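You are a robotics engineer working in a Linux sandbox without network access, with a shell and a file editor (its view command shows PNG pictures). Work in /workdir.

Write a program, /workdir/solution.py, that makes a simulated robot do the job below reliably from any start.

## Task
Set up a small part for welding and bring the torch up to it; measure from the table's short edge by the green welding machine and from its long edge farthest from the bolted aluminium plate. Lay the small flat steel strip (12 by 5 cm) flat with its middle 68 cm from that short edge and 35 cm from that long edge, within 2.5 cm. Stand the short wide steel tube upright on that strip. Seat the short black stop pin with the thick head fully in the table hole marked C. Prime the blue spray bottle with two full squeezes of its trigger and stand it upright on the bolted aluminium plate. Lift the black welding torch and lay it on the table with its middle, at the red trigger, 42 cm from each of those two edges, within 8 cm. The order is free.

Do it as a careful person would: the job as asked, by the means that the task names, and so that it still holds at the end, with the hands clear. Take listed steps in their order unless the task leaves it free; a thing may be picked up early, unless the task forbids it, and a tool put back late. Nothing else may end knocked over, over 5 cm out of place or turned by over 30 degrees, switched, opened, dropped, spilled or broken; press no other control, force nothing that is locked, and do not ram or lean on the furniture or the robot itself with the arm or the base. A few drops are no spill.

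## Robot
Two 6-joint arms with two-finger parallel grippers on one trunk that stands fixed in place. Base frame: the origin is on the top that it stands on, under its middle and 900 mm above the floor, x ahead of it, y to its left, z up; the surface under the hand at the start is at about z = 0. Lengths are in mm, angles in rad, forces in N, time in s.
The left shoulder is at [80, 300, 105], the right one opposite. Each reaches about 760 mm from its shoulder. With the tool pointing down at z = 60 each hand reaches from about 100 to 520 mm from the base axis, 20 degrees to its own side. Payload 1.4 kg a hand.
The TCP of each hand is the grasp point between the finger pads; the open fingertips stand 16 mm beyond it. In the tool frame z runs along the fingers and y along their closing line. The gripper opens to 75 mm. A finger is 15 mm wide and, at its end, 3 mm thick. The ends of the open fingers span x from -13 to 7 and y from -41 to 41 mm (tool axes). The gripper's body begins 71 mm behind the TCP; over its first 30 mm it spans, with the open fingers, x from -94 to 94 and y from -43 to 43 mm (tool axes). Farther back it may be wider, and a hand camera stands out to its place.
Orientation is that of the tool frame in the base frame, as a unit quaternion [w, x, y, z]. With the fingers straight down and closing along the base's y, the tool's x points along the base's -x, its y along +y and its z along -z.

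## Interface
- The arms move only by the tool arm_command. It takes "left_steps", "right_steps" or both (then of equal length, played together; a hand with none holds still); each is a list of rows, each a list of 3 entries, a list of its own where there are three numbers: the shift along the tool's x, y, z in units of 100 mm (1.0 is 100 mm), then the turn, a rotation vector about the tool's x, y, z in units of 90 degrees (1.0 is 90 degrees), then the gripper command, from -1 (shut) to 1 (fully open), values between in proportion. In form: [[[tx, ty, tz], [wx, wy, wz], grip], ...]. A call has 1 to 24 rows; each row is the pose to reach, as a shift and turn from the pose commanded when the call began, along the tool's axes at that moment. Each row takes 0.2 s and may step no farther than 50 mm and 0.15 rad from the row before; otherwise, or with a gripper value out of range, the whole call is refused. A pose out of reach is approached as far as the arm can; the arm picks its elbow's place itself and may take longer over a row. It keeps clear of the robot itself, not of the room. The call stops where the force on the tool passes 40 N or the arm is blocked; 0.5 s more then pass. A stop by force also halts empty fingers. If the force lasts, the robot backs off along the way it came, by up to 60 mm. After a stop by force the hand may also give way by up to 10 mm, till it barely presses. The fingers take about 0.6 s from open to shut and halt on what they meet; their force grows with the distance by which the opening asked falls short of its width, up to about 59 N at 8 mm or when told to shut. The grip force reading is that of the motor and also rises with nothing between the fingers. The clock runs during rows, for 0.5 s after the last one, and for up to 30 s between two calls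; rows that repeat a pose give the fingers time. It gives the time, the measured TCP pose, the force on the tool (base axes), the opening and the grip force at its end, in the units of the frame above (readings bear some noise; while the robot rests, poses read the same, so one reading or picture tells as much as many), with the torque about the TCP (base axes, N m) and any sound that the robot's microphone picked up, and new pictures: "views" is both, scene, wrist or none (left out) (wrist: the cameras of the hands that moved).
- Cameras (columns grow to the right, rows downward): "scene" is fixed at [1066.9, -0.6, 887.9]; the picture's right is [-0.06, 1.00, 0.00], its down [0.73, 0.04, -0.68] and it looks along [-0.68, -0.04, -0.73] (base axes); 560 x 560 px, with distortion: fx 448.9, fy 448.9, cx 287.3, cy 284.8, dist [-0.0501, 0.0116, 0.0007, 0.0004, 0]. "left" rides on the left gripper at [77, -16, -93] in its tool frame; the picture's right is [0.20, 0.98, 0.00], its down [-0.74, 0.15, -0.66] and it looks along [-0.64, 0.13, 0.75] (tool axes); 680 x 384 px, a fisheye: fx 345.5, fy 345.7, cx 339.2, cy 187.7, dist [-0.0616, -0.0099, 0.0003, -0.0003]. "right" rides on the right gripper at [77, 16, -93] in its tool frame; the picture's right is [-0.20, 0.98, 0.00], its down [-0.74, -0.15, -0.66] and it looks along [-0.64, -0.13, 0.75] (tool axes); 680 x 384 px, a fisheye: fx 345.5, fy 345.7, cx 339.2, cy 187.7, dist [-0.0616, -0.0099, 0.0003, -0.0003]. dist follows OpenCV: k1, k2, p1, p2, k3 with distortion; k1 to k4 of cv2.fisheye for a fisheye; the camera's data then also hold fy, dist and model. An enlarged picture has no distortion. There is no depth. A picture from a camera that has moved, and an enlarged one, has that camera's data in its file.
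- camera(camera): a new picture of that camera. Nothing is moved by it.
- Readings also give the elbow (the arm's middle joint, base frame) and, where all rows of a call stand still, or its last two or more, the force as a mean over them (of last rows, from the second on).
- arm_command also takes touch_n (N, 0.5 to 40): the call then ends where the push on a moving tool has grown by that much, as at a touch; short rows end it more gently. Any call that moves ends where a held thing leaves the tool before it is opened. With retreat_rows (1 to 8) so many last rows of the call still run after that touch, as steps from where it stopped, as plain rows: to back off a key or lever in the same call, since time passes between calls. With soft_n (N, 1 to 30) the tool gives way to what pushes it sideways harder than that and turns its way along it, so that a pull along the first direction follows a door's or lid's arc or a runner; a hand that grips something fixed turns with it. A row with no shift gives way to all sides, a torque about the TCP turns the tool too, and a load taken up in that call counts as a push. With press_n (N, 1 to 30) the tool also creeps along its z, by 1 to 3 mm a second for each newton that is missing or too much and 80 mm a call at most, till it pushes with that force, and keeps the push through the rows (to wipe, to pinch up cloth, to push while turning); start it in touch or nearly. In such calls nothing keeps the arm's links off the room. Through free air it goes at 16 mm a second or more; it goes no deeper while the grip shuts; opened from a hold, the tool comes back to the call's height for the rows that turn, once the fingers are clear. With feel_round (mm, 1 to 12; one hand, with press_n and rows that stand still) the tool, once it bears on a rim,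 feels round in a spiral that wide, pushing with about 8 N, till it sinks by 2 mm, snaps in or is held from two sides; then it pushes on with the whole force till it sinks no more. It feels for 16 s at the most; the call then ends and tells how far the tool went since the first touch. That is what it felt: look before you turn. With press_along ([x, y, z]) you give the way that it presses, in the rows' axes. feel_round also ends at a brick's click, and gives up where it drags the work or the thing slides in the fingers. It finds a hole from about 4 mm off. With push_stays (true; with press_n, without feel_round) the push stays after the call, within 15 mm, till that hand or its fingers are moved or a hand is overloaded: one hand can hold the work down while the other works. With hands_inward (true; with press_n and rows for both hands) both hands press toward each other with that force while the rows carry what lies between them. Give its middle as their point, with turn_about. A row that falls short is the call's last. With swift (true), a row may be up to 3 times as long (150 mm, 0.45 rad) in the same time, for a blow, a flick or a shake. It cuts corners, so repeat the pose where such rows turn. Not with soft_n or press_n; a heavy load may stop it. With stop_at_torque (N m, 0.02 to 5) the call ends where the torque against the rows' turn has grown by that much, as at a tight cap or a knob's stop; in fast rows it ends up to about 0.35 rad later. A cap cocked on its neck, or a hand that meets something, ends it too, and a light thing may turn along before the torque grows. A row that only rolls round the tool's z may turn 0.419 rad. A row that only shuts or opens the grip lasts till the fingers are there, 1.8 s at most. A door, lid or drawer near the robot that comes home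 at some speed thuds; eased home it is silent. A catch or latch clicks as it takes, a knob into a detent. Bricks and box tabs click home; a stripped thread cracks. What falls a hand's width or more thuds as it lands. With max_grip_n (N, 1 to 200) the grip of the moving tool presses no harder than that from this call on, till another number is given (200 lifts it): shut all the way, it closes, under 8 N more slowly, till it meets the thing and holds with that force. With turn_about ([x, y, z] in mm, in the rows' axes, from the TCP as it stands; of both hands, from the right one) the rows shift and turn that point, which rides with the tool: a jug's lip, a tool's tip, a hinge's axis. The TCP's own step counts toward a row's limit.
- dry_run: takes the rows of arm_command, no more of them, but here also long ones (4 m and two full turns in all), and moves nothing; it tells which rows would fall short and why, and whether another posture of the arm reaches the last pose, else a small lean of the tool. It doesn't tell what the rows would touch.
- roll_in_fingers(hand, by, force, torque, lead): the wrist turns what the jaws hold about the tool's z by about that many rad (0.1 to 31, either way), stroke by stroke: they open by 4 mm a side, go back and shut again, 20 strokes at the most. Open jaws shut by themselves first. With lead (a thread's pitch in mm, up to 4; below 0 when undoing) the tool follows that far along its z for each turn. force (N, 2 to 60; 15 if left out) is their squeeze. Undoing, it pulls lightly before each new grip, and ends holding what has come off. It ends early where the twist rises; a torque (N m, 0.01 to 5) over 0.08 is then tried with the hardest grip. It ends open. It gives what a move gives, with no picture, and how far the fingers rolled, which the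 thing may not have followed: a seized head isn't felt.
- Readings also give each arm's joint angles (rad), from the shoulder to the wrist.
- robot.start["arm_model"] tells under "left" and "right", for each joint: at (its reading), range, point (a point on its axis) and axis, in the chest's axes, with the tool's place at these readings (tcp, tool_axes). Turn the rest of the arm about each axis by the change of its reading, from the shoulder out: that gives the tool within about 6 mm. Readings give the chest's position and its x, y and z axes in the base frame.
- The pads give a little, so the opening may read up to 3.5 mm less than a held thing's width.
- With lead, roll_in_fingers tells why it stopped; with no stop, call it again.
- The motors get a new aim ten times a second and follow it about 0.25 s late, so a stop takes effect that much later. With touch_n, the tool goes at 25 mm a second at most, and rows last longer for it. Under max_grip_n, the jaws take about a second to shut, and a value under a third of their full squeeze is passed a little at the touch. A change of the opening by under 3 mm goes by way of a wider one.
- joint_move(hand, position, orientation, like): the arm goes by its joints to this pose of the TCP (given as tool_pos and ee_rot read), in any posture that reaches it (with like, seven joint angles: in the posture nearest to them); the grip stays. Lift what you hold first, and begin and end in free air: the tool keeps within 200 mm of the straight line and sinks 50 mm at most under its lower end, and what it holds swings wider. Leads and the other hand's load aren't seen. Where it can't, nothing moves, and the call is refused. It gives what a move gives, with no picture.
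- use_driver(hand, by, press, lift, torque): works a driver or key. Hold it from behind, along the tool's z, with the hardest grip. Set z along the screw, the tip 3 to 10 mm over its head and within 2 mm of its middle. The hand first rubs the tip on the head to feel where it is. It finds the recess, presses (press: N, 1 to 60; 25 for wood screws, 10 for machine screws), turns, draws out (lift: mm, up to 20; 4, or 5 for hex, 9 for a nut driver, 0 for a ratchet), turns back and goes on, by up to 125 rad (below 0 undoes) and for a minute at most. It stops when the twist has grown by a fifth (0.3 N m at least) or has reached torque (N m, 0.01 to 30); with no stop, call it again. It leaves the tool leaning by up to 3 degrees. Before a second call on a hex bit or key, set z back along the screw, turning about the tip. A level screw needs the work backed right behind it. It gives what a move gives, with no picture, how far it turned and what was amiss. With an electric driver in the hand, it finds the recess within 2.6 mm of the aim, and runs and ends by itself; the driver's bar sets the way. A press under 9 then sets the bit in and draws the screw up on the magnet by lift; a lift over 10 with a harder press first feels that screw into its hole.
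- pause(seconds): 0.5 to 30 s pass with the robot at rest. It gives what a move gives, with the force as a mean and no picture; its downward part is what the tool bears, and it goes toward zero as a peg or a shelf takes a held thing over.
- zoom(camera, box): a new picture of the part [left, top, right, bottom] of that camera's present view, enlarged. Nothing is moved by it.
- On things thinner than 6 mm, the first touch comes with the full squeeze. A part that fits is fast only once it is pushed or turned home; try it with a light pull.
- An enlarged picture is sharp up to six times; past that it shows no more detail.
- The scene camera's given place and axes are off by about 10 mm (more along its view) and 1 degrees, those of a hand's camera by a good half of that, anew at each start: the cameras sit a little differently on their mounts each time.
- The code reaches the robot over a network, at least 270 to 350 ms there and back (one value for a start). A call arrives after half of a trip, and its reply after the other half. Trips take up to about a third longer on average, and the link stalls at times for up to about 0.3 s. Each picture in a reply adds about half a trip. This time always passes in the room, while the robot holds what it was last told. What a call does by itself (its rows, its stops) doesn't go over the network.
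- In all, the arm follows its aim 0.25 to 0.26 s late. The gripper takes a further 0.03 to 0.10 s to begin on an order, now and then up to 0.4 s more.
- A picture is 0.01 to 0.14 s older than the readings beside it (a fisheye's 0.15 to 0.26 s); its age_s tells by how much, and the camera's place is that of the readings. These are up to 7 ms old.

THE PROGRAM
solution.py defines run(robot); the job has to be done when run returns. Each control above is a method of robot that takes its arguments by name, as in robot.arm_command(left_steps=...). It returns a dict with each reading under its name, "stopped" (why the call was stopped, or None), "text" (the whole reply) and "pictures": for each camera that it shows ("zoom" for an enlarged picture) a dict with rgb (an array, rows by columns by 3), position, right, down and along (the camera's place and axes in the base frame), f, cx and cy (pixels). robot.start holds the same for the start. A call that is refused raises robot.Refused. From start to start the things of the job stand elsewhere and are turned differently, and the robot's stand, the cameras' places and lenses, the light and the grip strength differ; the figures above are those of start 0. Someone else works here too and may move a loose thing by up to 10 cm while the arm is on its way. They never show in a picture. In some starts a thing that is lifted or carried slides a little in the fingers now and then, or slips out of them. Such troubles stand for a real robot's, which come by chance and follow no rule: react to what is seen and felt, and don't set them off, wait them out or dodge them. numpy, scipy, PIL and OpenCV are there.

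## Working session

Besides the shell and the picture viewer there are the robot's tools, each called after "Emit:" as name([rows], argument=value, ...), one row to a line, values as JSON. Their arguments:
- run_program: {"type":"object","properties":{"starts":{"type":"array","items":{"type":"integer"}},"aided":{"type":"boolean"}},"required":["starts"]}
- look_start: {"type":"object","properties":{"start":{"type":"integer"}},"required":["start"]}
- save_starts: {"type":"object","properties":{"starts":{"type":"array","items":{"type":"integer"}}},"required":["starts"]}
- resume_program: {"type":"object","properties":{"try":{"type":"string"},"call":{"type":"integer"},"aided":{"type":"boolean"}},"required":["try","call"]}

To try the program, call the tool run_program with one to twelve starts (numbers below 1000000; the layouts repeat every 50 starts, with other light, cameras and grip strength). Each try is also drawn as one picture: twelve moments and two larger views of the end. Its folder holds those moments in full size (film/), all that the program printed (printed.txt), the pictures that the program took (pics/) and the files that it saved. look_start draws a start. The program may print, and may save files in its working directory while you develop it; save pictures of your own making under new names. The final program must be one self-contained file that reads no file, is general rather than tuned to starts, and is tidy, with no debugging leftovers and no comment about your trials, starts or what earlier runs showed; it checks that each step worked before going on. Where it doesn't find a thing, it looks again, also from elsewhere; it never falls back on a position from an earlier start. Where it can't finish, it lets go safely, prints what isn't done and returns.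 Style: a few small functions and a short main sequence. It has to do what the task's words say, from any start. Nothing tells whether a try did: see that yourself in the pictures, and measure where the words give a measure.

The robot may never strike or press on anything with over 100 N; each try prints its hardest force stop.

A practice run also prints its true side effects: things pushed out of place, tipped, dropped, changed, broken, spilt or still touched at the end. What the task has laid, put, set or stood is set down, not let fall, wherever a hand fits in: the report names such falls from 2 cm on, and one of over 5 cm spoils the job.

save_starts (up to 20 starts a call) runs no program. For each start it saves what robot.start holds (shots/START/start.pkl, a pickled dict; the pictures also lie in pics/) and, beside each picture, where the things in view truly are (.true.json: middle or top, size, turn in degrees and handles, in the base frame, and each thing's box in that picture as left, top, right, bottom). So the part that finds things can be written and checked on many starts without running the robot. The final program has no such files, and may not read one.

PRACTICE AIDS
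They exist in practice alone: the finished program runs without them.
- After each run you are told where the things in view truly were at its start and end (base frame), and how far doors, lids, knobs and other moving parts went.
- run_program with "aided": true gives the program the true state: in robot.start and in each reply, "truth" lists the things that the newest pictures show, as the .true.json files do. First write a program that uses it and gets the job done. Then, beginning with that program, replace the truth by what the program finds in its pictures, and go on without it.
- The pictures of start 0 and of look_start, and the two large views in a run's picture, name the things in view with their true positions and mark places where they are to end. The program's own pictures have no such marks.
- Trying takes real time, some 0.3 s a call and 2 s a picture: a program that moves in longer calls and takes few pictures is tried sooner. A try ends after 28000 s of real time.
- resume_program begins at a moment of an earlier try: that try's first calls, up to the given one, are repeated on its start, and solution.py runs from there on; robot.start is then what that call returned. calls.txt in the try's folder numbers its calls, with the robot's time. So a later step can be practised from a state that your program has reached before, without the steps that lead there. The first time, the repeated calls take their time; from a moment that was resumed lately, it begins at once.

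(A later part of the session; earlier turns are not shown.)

View /workdir/runs/025_start15/film.png

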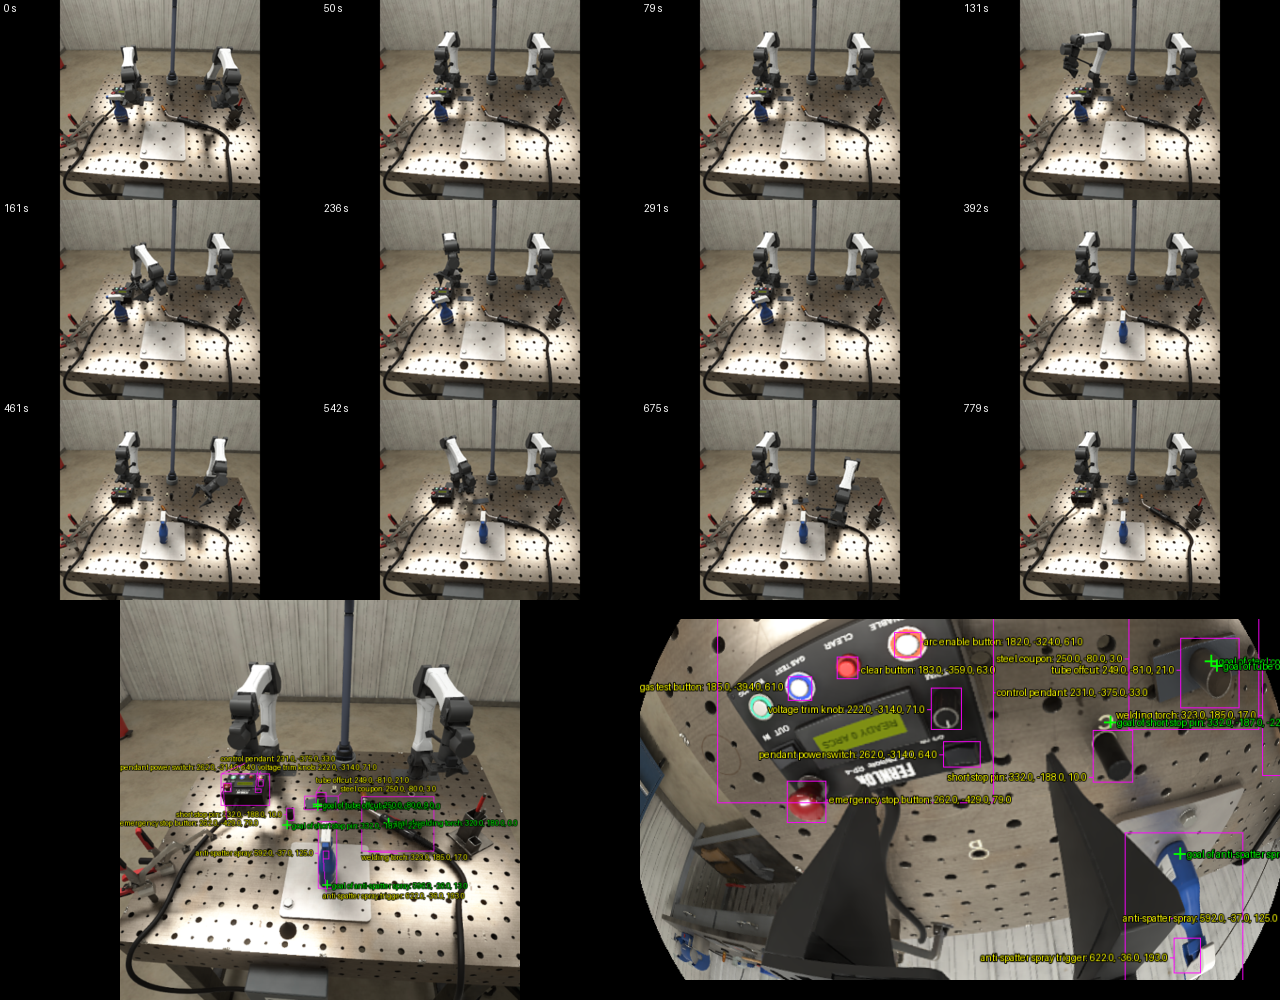

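```bash
cd /workdir && cat build.sh && wc -l src/*.py
```

```text
#!/bin/bash
# ./build.sh [extra dev part ...] -> solution.py
cd /workdir; cat src/[a-w]_*.py "$@" > solution.py; python3 -m py_compile solution.py
  180 src/a_geom.py
  103 src/b_grid.py
   96 src/c_kin.py
  137 src/d_things.py
  201 src/e_see.py
   52 src/e_table.py
  160 src/f_hand.py
   49 src/g_cell.py
  153 src/h_plan.py
  165 src/i_find.py
  197 src/j_handle.py
  160 src/k_steps.py
   18 src/l_run.py
   98 src/x_debug.py
   39 src/x_exp.py
   14 src/y_drop.py
   17 src/y_exp.py
   14 src/y_look.py
    9 src/y_run.py
   45 src/y_sq.py
   16 src/z_dry.py
 1923 total
```

```bash
cd /workdir && cat src/a_geom.py src/b_grid.py src/c_kin.py src/d_things.py
```

```text
"""Set up a small part for welding on a fixture table and bring the torch up to it.

The grid of holes in the table is the common ruler: every picture is registered on it, which
gives the true place of the camera, and so of the fingers and of the things in view.
Lengths are in mm, angles in rad; a pose is a 4 x 4 matrix in the base frame.
"""
from collections import Counter, namedtuple
from contextlib import suppress
from copy import copy
from itertools import product
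from operator import itemgetter

import cv2
import numpy as np
from numpy.lib.stride_tricks import sliding_window_view
from numpy.linalg import inv
from scipy import ndimage
from scipy.optimize import least_squares
from scipy.spatial import ConvexHull
from scipy.spatial.transform import Rotation

PITCH, BIG_HOLE, SMALL_HOLE = 50.8, 8.0, 4.0
first = itemgetter(0)


# ---------------------------------------------------------------- geometry

def turn(vector):
    vector = np.asarray(vector, float)
    return Rotation.from_rotvec(vector.reshape(-1, 3)).as_matrix().reshape(vector.shape + (3,))


def turn_of(matrix):
    return Rotation.from_matrix(matrix.reshape(-1, 3, 3)).as_rotvec().reshape(matrix.shape[:-1])


def pose(place=(0, 0, 0), axes=np.eye(3)):
    result = np.zeros(np.broadcast_shapes(np.shape(place)[:-1], np.shape(axes)[:-2]) + (4, 4))
    result[..., :3, :3], result[..., :3, 3], result[..., 3, 3] = axes, place, 1
    return result


def upright(x, y, z=0.0, yaw=0.0):
    return pose((x, y, z), turn((0, 0, yaw)))


def bearing(vector):
    return np.arctan2(vector[1], vector[0])


def yaw_of(frame):
    return bearing(frame[:, 0])


def carry(frame, points):
    """Points of a frame, or of many frames, in the frame outside it."""
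    points = np.asarray(points, float)
    origin = frame[..., :3, 3]
    return points @ frame[..., :3, :3].swapaxes(-1, -2) + (origin[..., None, :] if points.ndim > 1 else origin)


def nudged(frame, change):
    """The frame shifted by change[:3] and turned on the spot by change[3:], in outer axes."""
    change = np.asarray(change, float)
    return pose(frame[..., :3, 3] + change[..., :3], turn(change[..., 3:]) @ frame[..., :3, :3])


def raised(frame, height):
    return pose((0, 0, height)) @ frame


def backed(tool, distance):
    return tool @ pose((0, 0, -distance))


def gap(start, end):
    """The change that nudges start into end."""
    spin = end[..., :3, :3] @ start[..., :3, :3].swapaxes(-1, -2)
    return np.concatenate([end[..., :3, 3] - start[..., :3, 3], turn_of(spin)], -1)


def between(start, end, shares):
    """Poses at these shares of the straight way from start to end."""
    return nudged(start, np.asarray(shares, float)[:, None] * gap(start, end))


def length(vectors):
    return np.linalg.norm(vectors, axis=-1)


def unit(vectors):
    return vectors / (length(vectors)[..., None] + 1e-12)


def at_height(points, z):
    points = np.asarray(points, float)
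    return np.concatenate([points[..., :2], np.full(points.shape[:-1] + (1,), float(z))], -1)


def circle(radius, count=24):
    angles = np.arange(count) * 2 * np.pi / count
    return radius * np.c_[np.cos(angles), np.sin(angles)]


def sample(image, pixels):
    """Bilinear samples of an image; NaN outside it."""
    flat = np.nan_to_num(pixels, nan=-9).astype(np.float32).reshape(-1, 2)
    rows = np.pad(flat, ((0, 1024 - len(flat) % 1024), (0, 0))).reshape(-1, 1024, 2)
    values = cv2.remap(image, rows, None, cv2.INTER_LINEAR, borderValue=(np.nan,) * 4)
    return values.reshape(-1, *image.shape[2:])[:len(flat)].reshape(pixels.shape[:-1] + image.shape[2:])


# ---------------------------------------------------------------- pictures

class View:
    """A picture with its lens and the pose of its camera."""

    def __init__(self, picture):
        self.log = np.log(cv2.GaussianBlur(picture["rgb"].astype(np.float32), (0, 0), 0.7) + 12)
        self.table_colour = np.median(self.log.reshape(-1, 3), 0)
        axes = np.c_[picture["right"], picture["down"], picture["along"]]
        self.told = pose(picture["position"], Rotation.from_matrix(axes).as_matrix())
        self.pose, self.doubt = self.told, None
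        self.cover = np.full(self.log.shape[:2], 1e4, np.float32)
        self.focus = np.array([picture["f"], picture.get("fy", picture["f"])])
        self.centre = np.array([picture["cx"], picture["cy"]]) - 0.5
        self.model, self.dist = picture.get("model"), picture.get("dist")

    def to_pixels(self, local):
        """Pixels of points that are given in the camera's axes."""
        x, y, z = np.moveaxis(local, -1, 0)
        k = self.dist
        if self.model == "fisheye":
            side = np.hypot(x, y) + 1e-9
            angle = np.arctan2(side, z)
            scale = angle * np.polyval([k[3], k[2], k[1], k[0], 1], angle ** 2) / side
            scale = np.where(angle < 1.1, scale, np.nan)
            return np.stack([x * scale, y * scale], -1) * self.focus + self.centre
        z = np.where(z > 0.5 * np.hypot(x, y), z, np.nan)
        a, b = x / z, y / z
        if self.model:
            r = a * a + b * b
            scale = np.polyval([k[4], k[1], k[0], 1], r)
            a, b = (a * scale + 2 * k[2] * a * b + k[3] * (r + 2 * a * a),
                    b * scale + 2 * k[3] * a * b + k[2] * (r + 2 * b * b))
        return np.stack([a, b], -1) * self.focus + self.centre

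    def local(self, points):
        return (np.asarray(points, float) - self.pose[:3, 3]) @ self.pose[:3, :3]

    def project(self, points):
        return self.to_pixels(self.local(points))

    def scale(self, point):
        """Pixels per mm at a point."""
        return self.focus[0] / length(self.local(point))

    def top_view(self, image, low, high, step=1.0, z=0.0):
        """The image laid on the plane at height z (indexed by x, then y)."""
        xs, ys = np.arange(low[0], high[0], step), np.arange(low[1], high[1], step)
        points = at_height(np.stack(np.meshgrid(xs, ys, indexing="ij"), -1), z)
        pixels = self.project(points)
        return np.where(self.shows(pixels, points), sample(image, pixels), np.float32("nan"))

    def shows(self, pixels, points):
        """Whether nothing known is in front of these points at these pixels."""
        return sample(self.cover, pixels) > length(points - self.pose[:3, 3])

    def without(self, bodies):
        """The view with what lies behind these convex bodies (sets of points) left out."""
        rest = copy(self)
        rest.cover = self.cover.copy()
        for points in bodies:
            pixels = self.project(points)
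            pixels = pixels[np.isfinite(pixels).all(1)]
            if len(pixels) > 2:
                hull = cv2.convexHull(pixels.round().astype(np.int32))
                covered = cv2.fillConvexPoly(np.zeros(self.cover.shape, np.uint8), hull, 1) > 0
                rest.cover[covered] = np.minimum(rest.cover[covered], length(self.local(points)).min())
        return rest


# ---------------------------------------------------------------- the grid of holes

def rim_response(flat, radius):
    """How well a dark disc of this radius (in cells) fits at each cell of a top view."""
    along_x, along_y = (np.nan_to_num(g) for g in np.gradient(flat))
    weight = 1 / (np.hypot(along_x, along_y) + 0.06)
    reach = np.arange(-int(radius) - 3, int(radius) + 4)
    x, y = np.meshgrid(reach, reach, indexing="ij")
    distance = np.hypot(x, y) + 1e-6
    ring = np.exp(-0.5 * ((distance - radius) / 0.8) ** 2)
    ring /= ring.sum() * distance
    return (cv2.filter2D(along_x * weight, -1, (ring * x).astype(np.float32))
            + cv2.filter2D(along_y * weight, -1, (ring * y).astype(np.float32)))


def peaks_of(response, least, apart):
    """Cells (with fractions) of the local maxima."""
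    peaks = (response == ndimage.maximum_filter(response, apart)) & (response > least)
    i, j = np.array(np.nonzero(peaks[1:-1, 1:-1])) + 1
    sides = (response[i - 1, j], response[i + 1, j]), (response[i, j - 1], response[i, j + 1])
    shifts = [0.5 * (a - b) / np.minimum(a + b - 2 * response[i, j], -1e-6) for a, b in sides]
    return np.c_[i + shifts[0], j + shifts[1]]


def find_holes(view):
    """Middles of the holes in view, by the view's present pose, and which of them are big."""
    eye, ahead = view.pose[:3, 3], view.pose[:3, 2]
    half = np.clip(2.4 * eye[2], 350, 800)
    low = eye[:2] + ahead[:2] * eye[2] / max(-ahead[2], 0.6) - half
    flat = view.top_view(view.log.mean(2), low, low + 2 * half)
    holes, big = [], []
    for radius in (BIG_HOLE, SMALL_HOLE):
        cells = peaks_of(rim_response(flat, radius), 0.2, 21)
        core, middle, rim, around = (sample(flat, (cells[:, None] + circle(r))[..., ::-1]) for r in (2, 6, 9, radius + 7))
        level = np.median(around, 1)
        depth = level - np.minimum(core.mean(1), middle.mean(1))
        alone = (depth > 0.12) & (level - around.min(1) < 0.55 * depth) & (level - rim.mean(1) < 0.55 * depth)
        wide = level - middle.mean(1) > 0.55 * depth
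        near = np.linalg.norm(cells + low - eye[:2], axis=1) < 3.5 * eye[2]
        holes += list(cells[alone & near & (wide == (radius == BIG_HOLE))] + low)
        big += [radius == BIG_HOLE] * (len(holes) - len(big))
    return at_height(np.reshape(holes, (-1, 2)), 0), np.array(big, bool)


def on_table(eye, rays):
    return eye[:2] - rays[..., :2] * eye[2] / np.minimum(rays[..., 2:], -1e-3)


def grid_locks(view, holes, yaws, count=6):
    """Camera poses, near the present one, that put these holes on a square grid through the origin."""
    eye = view.pose[:3, 3]
    reach = np.linalg.norm(holes - eye, axis=1)
    rays = holes[np.argsort(reach)[:70]] - eye
    tilts = np.radians(np.linspace(-1, 1, 15) * (8 if eye[2] < 600 else 3.5))
    turns = turn(np.array(list(product(tilts, tilts, yaws))))
    rays = rays @ turns.transpose(0, 2, 1)
    rises = np.array([-18, -12, -6, 0, 6, 12, 18])
    waves = [on_table(eye + (0, 0, rise), rays).astype(np.float32) * np.float32(2 * np.pi / PITCH) for rise in rises]
    sums = np.array([np.cos(wave).sum(1) + 1j * np.sin(wave).sum(1) for wave in waves])
    order = np.argsort(-np.abs(sums).sum(2), axis=None)[:count]
    return [pose(eye + (*(-np.angle(sums[r, t]) * PITCH / (2 * np.pi)), rises[r]), turns[t] @ view.pose[:3, :3])
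            for r, t in zip(*np.unravel_index(order, sums.shape[:2]))]


def fit_to_holes(start, rays, slack):
    """Refine a camera pose on rays to holes (camera axes); gives it, the holes' nodes, which fit, and its covariance."""
    rays = rays / np.linalg.norm(rays, axis=1, keepdims=True)
    hits = on_table(start[:3, 3], rays @ start[:3, :3].T)
    nodes = at_height(np.round(hits / PITCH) * PITCH, 0)
    near = np.linalg.norm(hits - nodes[:, :2], axis=1) < slack

    def misses(change):
        frame = nudged(start, change)
        to_nodes = nodes - frame[:3, 3]
        distance = np.linalg.norm(to_nodes, axis=1, keepdims=True)
        return (to_nodes / distance - rays @ frame[:3, :3].T) / (0.0015 + 0.25 / distance)

    fit = least_squares(lambda change: np.r_[misses(change)[near].ravel(), change[:3] / 30, change[3:] / 0.15],
                        np.zeros(6), loss="soft_l1" if slack > 5 else "cauchy", x_scale=[1, 1, 1, 0.004, 0.004, 0.004])
    return nudged(start, fit.x), nodes, length(misses(fit.x)) < 1.5, inv(fit.jac.T @ fit.jac)


def register(view, most_yaw=7.5, most_shift=36):
    """Correct the view's pose on a grid with a big hole at the origin; gives the holes matched, none if it fails."""
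    guess, yaws = view.pose, np.radians(np.arange(-most_yaw, most_yaw + 0.1, 1.5))
    holes, big = find_holes(view)
    if len(holes) < 8:
        return holes[:0]
    rays = view.local(holes)
    fits = [fit_to_holes(fit_to_holes(lock, rays, 12)[0], rays, 5) for lock in grid_locks(view, holes, yaws)]
    view.pose = max(fits, key=lambda fit: fit[2].sum())[0]
    holes, big = find_holes(view)
    rays = view.local(holes)
    found, nodes, fitting, doubt = fit_to_holes(fit_to_holes(view.pose, rays, 5)[0], rays, 3)
    odd = np.mean(np.r_[(np.round(nodes.sum(1) / PITCH) % 2 == big)[fitting], 0.5]) > 0.5
    shifts = [PITCH * np.array([i, j, 0]) for i, j in product(range(-2, 3), repeat=2) if (i + j) % 2 == odd]
    shift = min(shifts, key=lambda s: np.linalg.norm(found[:3, 3] + s - guess[:3, 3]))
    found[:3, 3] += shift
    good = fitting.sum() >= max(9, 0.4 * len(holes)) and length(gap(guess, found)[:3]) < most_shift
    view.pose, view.doubt = (found, doubt) if good else (guess, None)
    return nodes[fitting] + shift if good else holes[:0]


# ---------------------------------------------------------------- the robot's build

FOOT, FOOT_PLATE = np.array([(60, 300, 0), (45, 110, 10)])
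LINKS = np.array([(20, 0, 105), (0, 0, 264), (-60, 0, 245), (0, 0, 74), (0, 0, 0), (43.5, 0, 166.5)])
JOINT_AXES = np.eye(3)[[2, 1, 1, 1, 0, 2]]
JOINT_LOW = np.array([-2.5, -1.53, 0.04, -1.535, -1.535, -2.055])
JOINT_HIGH = np.array([2.5, 2.05, 3.05, 1.535, 1.535, 2.055])
WIDE_OPEN, FINGERTIP = 75.0, 16.0
# One finger as its camera sees it, with y counted outward from the pad.
FINGER_OUTLINE = np.array([(7, 18, -40), (7, 11.5, -25), (7, 6.3, -10), (7, 4.8, 0), (7, 3.3, 8), (7, 2.2, 13.5),
                           (4.5, 2.6, 16), (-3.5, 0.5, 16), (-8, 0, 8), (-15, 0, 0), (-22.1, 0, -10), (-30.2, 0, -22)])
# Slices of one finger: z, the x of its slanted edge, its thickness.
FINGER_SLICES = [(14.5, -6, 3), (8, -12, 3.6), (0, -19, 5), (-10, -28, 7), (-22, -40, 12), (-36, -58, 18), (-52, -97, 27)]


def links(joints):
    """Poses of the arm's links from its foot out, for one or many sets of joint angles; the last is the tool's."""
    spins = turn(JOINT_AXES * np.asarray(joints)[..., None])
    frames = pose((spins @ LINKS[..., None])[..., 0], spins)
    for k in range(1, 6):
        frames[..., k, :, :] = frames[..., k - 1, :, :] @ frames[..., k, :, :]
    return frames


def joints_for(tool):
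    """Joint angles that reach a tool pose (given from the arm's foot) with the elbow up."""
    x, y, z = np.moveaxis(carry(tool, -LINKS[5]), -1, 0)
    swing = np.arctan2(y, x)
    axes = turn(-swing[..., None] * JOINT_AXES[0]) @ tool[..., :3, :3]
    pitch = np.arctan2(axes[..., 0, 2], axes[..., 2, 2]) % (2 * np.pi)
    bend = -np.arcsin(np.clip(axes[..., 1, 2], -1, 1))
    roll = np.arctan2(axes[..., 1, 0], axes[..., 1, 1])
    out = np.hypot(x, y) - LINKS[0, 0] - LINKS[3, 2] * np.sin(pitch)
    up = z - LINKS[0, 2] - LINKS[3, 2] * np.cos(pitch)
    upper, fore = length(LINKS[1:3])
    cosine = np.clip((out ** 2 + up ** 2 - upper ** 2 - fore ** 2) / (2 * upper * fore), -1, 1)
    fold = np.arccos(cosine)
    shoulder = np.arctan2(out, up) - np.arctan2(fore * np.sin(fold), upper + fore * cosine)
    elbow = fold - np.arctan2(LINKS[2, 0], LINKS[2, 2])
    return np.stack([swing, shoulder, elbow, pitch - shoulder - elbow, bend, roll], -1)


def joint_room(joints, give=0.0):
    """How far (as mm at the hand) the joints are from their ends and the arm from being stretched; the wrist may give."""
    ends = np.minimum(joints - JOINT_LOW, JOINT_HIGH + give * np.eye(6)[3] - joints).min(-1)
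    return np.minimum(140 * ends, 512 - 516 * np.cos((joints[..., 2] - 0.24) / 2))


def gravity_torques(frames):
    """Rough torques (N m) about the joints that bear the weight of the hand."""
    middle, torques = carry(frames[..., 5, :, :], (-43, 0, -110)), np.zeros(frames.shape[:-2])
    for k in range(1, 5):
        moment = np.cross(middle - frames[..., k - 1, :3, 3], (0, 0, -0.00981))
        torques[..., k] = (moment * (frames[..., k, :3, :3] @ JOINT_AXES[k])).sum(-1)
    return torques


def tools_at(places, headings, leans):
    """Tool poses of all these kinds: fingers down and closing across the heading, then leaned to point along it."""
    return np.array([pose(place, turn((0, 0, heading)) @ turn((0, np.pi - lean, 0)))
                     for place, heading, lean in product(places, headings, leans)])


def fingers(opening, margin):
    """The ends and the roots of the two fingers and their rail, as convex sets of points in the tool frame."""
    rings = np.array([[(x, opening / 2 + y, z + margin) for x in (edge - margin, 7 + margin) for y in (-margin, thick + margin)]
                      for z, edge, thick in FINGER_SLICES])
    pieces = [rings[:5].reshape(-1, 3), rings[4:].reshape(-1, 3)]
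    return pieces + [piece * (1, -1, 1) for piece in pieces] + [np.array(list(product((-99, 6), range(-70, 71, 20), (-75, -68))))]


def hand_balls(side, opening):
    """Balls (x, y, z, radius) in the tool frame that fill the fingers, the gripper and its camera."""
    balls = [(78, -16 * side, -94, 22), (45, -10 * side, -104, 14), (15, -5 * side, -112, 14)]
    balls += [(-43.5, 0, z, 33) for z in (-105, -135, -165)] + [(-84, 0, -95, 18)]
    balls += [(x, y, -74, 15) for x in (-82, -57, -31, -6) for y in (-33, -11, 11, 33)]
    for (z, edge, thick), sign in product(FINGER_SLICES, (-1, 1)):
        xs = np.linspace(edge + thick / 2, 7 - thick / 2, 2 + int((7 - edge - thick) / max(thick, 8)))
        balls += [(x, sign * (opening + thick) / 2, z, thick / 2) for x in xs]
    return np.array(balls, float)


def arm_balls(frames):
    """Balls that fill the wrist and the forearm, for one or many postures."""
    wrist = carry(frames[..., 3, :, :], [(-70, 0, 0), (-45, 0, 25), (0, 0, -74)])
    forearm = carry(frames[..., 2, :, :], [(0, 0, -60), (0, 0, -120), (0, 0, -180)])
    return np.concatenate([wrist, forearm], -2), np.array([40, 34, 44, 34, 34, 34])


def to_segment(points, start, end):
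    along = (end - start)[..., None, :]
    points = points - start[..., None, :]
    share = np.clip((points * along).sum(-1) / (along ** 2).sum(-1), 0, 1)
    return length(points - share[..., None] * along)


# ---------------------------------------------------------------- the things

# Weights on log R, G, B that make a thing stand out from the table.
DARK, BLUE, NAVY, STEEL = np.float32([(-0.33, -0.33, -0.33), (-1, 0.2, 0.8), (-1.2, 0, 0.6), (-1.6, -0.3, 1.6)])
RED, ORANGE, GREEN, ANY = np.float32([(1, -1, 0), (1, 0, -1), (-0.6, 1.3, -0.7), (0, 0, 0)])


def lathe(*rings, power=2.0):
    """Points of a body of rings, each (z, radius) or (z, half length, half width)."""
    ring = circle(1, 28)
    ring = np.sign(ring) * np.abs(ring) ** (2 / power)
    return np.concatenate([at_height(ring * radii, z) for z, *radii in rings])


def slab(profile, width):
    """Points of a prism across y with this (x, z) profile."""
    return np.array([(x, y, z) for x, z in profile for y in (-width / 2, width / 2)], float)


def block(x0, x1, width, z0, z1):
    return slab(product((x0, x1), (z0, z1)), width)


def laid(points, z, x=0.0, y=0.0, yaw=0.0):
    """Points of a body along z, laid along x at this height."""
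    return carry(upright(x, y, z, yaw) @ pose(axes=turn((0, np.pi / 2, 0))), points)


# Tool poses on a thing, its width there, the opening to come with, a penalty, and a turn that shutting takes out.
Grip = namedtuple("Grip", "tools width opening cost skew", defaults=[np.eye(4)])
ALL_ROUND, ALONG, ACROSS = np.arange(24) * np.pi / 12, (0, np.pi), (np.pi / 2, -np.pi / 2)


class Thing:
    """A body of convex parts and flat marks, each with its colour cue; the ways to grip it; where it is believed to be."""

    def __init__(self, name, parts, probes=(), grips=(), period=2 * np.pi, lying=(), marks=(), extras=()):
        self.name, self.parts, self.marks, self.probes, self.grips = name, parts, marks, probes, grips
        self.period, self.rests = period, [np.eye(4), *lying]
        self.solids = [points for points, _ in parts] + list(extras)
        self.points = np.concatenate(self.solids)
        self.faces = [np.unique(ConvexHull(points).equations.round(4), axis=0) for points in self.solids]
        self.middle = (self.points.min(0) + self.points.max(0)) / 2
        self.radius = length(self.points - self.middle).max()
        self.skin = skin_of(self.solids)
        self.flat = np.ptp(self.points[:, 2]) < 15
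        self.pose, self.left_at, self.was_lifted, self.tried = None, None, False, Counter()

    def distance(self, points, frame=None):
        """Distance of points from the body; a lower bound where it is large."""
        local = carry(inv(self.pose if frame is None else frame), points.reshape(-1, 3))
        result = length(local - np.clip(local, self.points.min(0), self.points.max(0)))
        near = result < 70
        result[near] = np.min([(local[near] @ f[:, :3].T + f[:, 3]).max(1) for f in self.faces], 0)
        return result.reshape(points.shape[:-1])

    def place(self):
        return carry(self.pose, self.middle)

    def top(self):
        return carry(self.pose, self.points)[:, 2].max()

    def bottom(self, frame):
        return carry(frame, self.points)[:, 2].min()

    def stands(self):
        return self.pose is not None and self.pose[2, 2] > 0.9

    def bodies(self):
        return [carry(self.pose, points) for points in self.solids]


def skin_of(parts, apart=18):
    """Points spread evenly over the hulls of these sets of points."""
    shares = np.array([(a, b, 8 - a - b) for a in range(9) for b in range(9 - a)]) / 8
    points = np.concatenate([(shares @ part[ConvexHull(part).simplices]).reshape(-1, 3) for part in parts])
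    points = points[np.argsort(-length(points - points.mean(0)))]
    return points[np.unique(np.floor(points / apart), axis=0, return_index=True)[1]]


def make_things():
    on_side = turn((0, np.pi / 2, 0))
    steep, slanted = (0, 0.2, -0.2), (0.5, -0.5, -0.65, -0.75, -0.85, 0.8, 1.05)
    flanking = (1.3, 1.57, 1.85, -1.3, -1.57, -1.85)
    strip = Thing(
        "strip", [(block(-59.7, 59.7, 49.4, 5.4, 6), STEEL)],
        [(STEEL, list(product((-50, -25, 0, 25, 50), (-16, 0, 16), (5,))))],
        [Grip(tools_at([(x, 0, 17)], ALONG, [0]), 50, opening, abs(x) / 4 + (70 - opening) / 2)
         for x in (0, -22, 22) for opening in (70, 61)], np.pi, extras=[block(-60, 60, 50, 0, 6)])
    tube = Thing(
        "tube", [(lathe((0, 18.6), (30, 18.6)), ANY)], [(DARK, lathe((30, 12.5))[::2], lathe((30, 17.3))[::2])],
        [Grip(tools_at([(0, 0, 23)], ALL_ROUND, steep), 38, 64, 0),
         Grip(backed(tools_at([(0, 0, 24)], ALL_ROUND, slanted), 10), 38, 58, 8),
         *(Grip(backed(tools_at([(0, 0, 15)], ALONG, flanking), 7), 38, opening, 0) for opening in (62, 50))],
        0, [pose((-15, 0, 19), on_side)],
        [(lathe((z, radius)), cue) for z in (0, 30) for radius, cue in ((16.2, DARK), (18.8, -DARK))])
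    pin = Thing(
        "pin", [(lathe((22, 11.5), (23, 12.1), (63.8, 12.1), (64.7, 11.2)), DARK), (lathe((0, 5.2), (2, 7.2), (22, 7.2)), ANY)],
        [(DARK, np.r_[lathe((30, 7), (55, 7))[::7], [(0, 0, 10), (0, 0, 20), (0, 0, 40)]])],
        [Grip(tools_at([(0, 0, 52)], ALL_ROUND, [0]), 24.6, 56, 0),
         Grip(backed(tools_at([(0, 0, 52)], ALL_ROUND, steep + slanted), 7), 24.6, 48, 8),
         *(Grip(backed(tools_at([(0, 0, 35), (0, 0, 50)], ALONG, flanking), back), 24.6, opening, back / 4)
           for back, opening in ((6, 52), (6, 37), (13, 44)))],
        0, [pose((-40, 0, 12.3), on_side)], [(lathe((64.7, 11.2)), DARK)])
    bottle = Thing("bottle", [
        (lathe((0, 38, 23), (5, 41, 26), (72, 41, 26), (88, 38.5, 24.5), (100, 33, 21.5), power=2.3), NAVY),
        (lathe((100, 33, 21.5), (120, 22, 16.5), (135, 15, 14), power=2.2), NAVY),
        (lathe((135, 13.7), (194, 13.3)), NAVY),
        (lathe((164, 16.3), (183, 16.3)), NAVY),
        (slab([(-32, 211), (-25, 221), (42, 224.5), (44, 205), (10, 194), (-16, 192.5)], 23), ANY),
        (slab([(-38, 185), (-32, 211), (-16, 192.5), (-32, 182)], 23), ANY),
        (block(44, 58, 16, 208, 223), NAVY),
        (slab([(31, 201), (40, 203), (47, 176), (40, 178)], 14), NAVY),
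        (slab([(47, 176), (40, 178), (38, 157), (44, 157)], 14), NAVY)],
        [(BLUE, [(x, 0, 85) for x in (-32, -16, 0, 16, 32)] + [(0, 0, z) for z in (10, 110, 130, 150, 175)]
          + [(-32, 0, 10), (32, 0, 10), (51, 0, 215), (42, 0, 165), (41, 0, 185)])],
        [Grip(tools_at([(-3, 0, 208)], ALONG, (0.75, 0.9, 1.05, 1.2, 1.35)), 23, 75, 30 * skew ** 2, upright(0, 0, 0, skew))
         for skew in np.arange(-5, 6) * 0.14]
        + [Grip(backed(tools_at([(0, 0, 144)], np.add.outer(ACROSS, (-0.2, 0, 0.2)).ravel(), (1.38, 1.5)), 4), 30.5, 48, 2)],
        lying=[pose((-70, 0, 26), on_side @ turn((0, 0, s * np.pi / 2))) for s in (-1, 1)])
    torch = Thing("torch", [
        (laid(lathe((-46, 17.8), (8, 17.8), (84, 17.2), (95, 13)), 17), DARK),
        (laid(lathe((-111, 12), (-46, 13.3)), 17), DARK),
        (np.array([(x, y, z) for x, y in ((33, -14), (33, -26), (82, -21), (82, -14)) for z in (11, 23)], float), RED),
        (laid(lathe((-1, 11), (30, 11), (52, 8)), 17, 201, -33, -0.785), ORANGE)],
        [(DARK, [(x, 0, 20) for x in range(-90, 91, 30)]), (RED, [(45, -22, 20), (70, -19, 20)]),
         (ORANGE, [(210, -42, 20), (227, -59, 20)])],
        [Grip(tools_at([(8, 0, 20)], [np.pi], [0]), 33, 70, 0), Grip(tools_at([(-10, 0, 20)], ALONG, [0]), 33, 70, 6)],
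        extras=[laid(lathe((94, 8), (175, 8)), 17)])
    pendant = Thing(
        "pendant", [(block(-60, 60, 150, 0, 60), DARK)],
        [(GREEN, [(10, y, 66) for y in (-24, -12, 0, 12, 24)]), (RED, [(42, -54, 80), (42, -54, 88)])],
        extras=[block(-60, 60, 150, 60, 70), lathe((60, 9), (84, 9)) + (2, 61, 0), lathe((60, 17), (92, 17)) + (42, -54, 0)])
    plate = Thing("plate", [(block(-135, 135, 260, 0, 13), ANY)], period=np.pi / 2)
    return {thing.name: thing for thing in (strip, tube, pin, bottle, torch, pendant, plate)}
```

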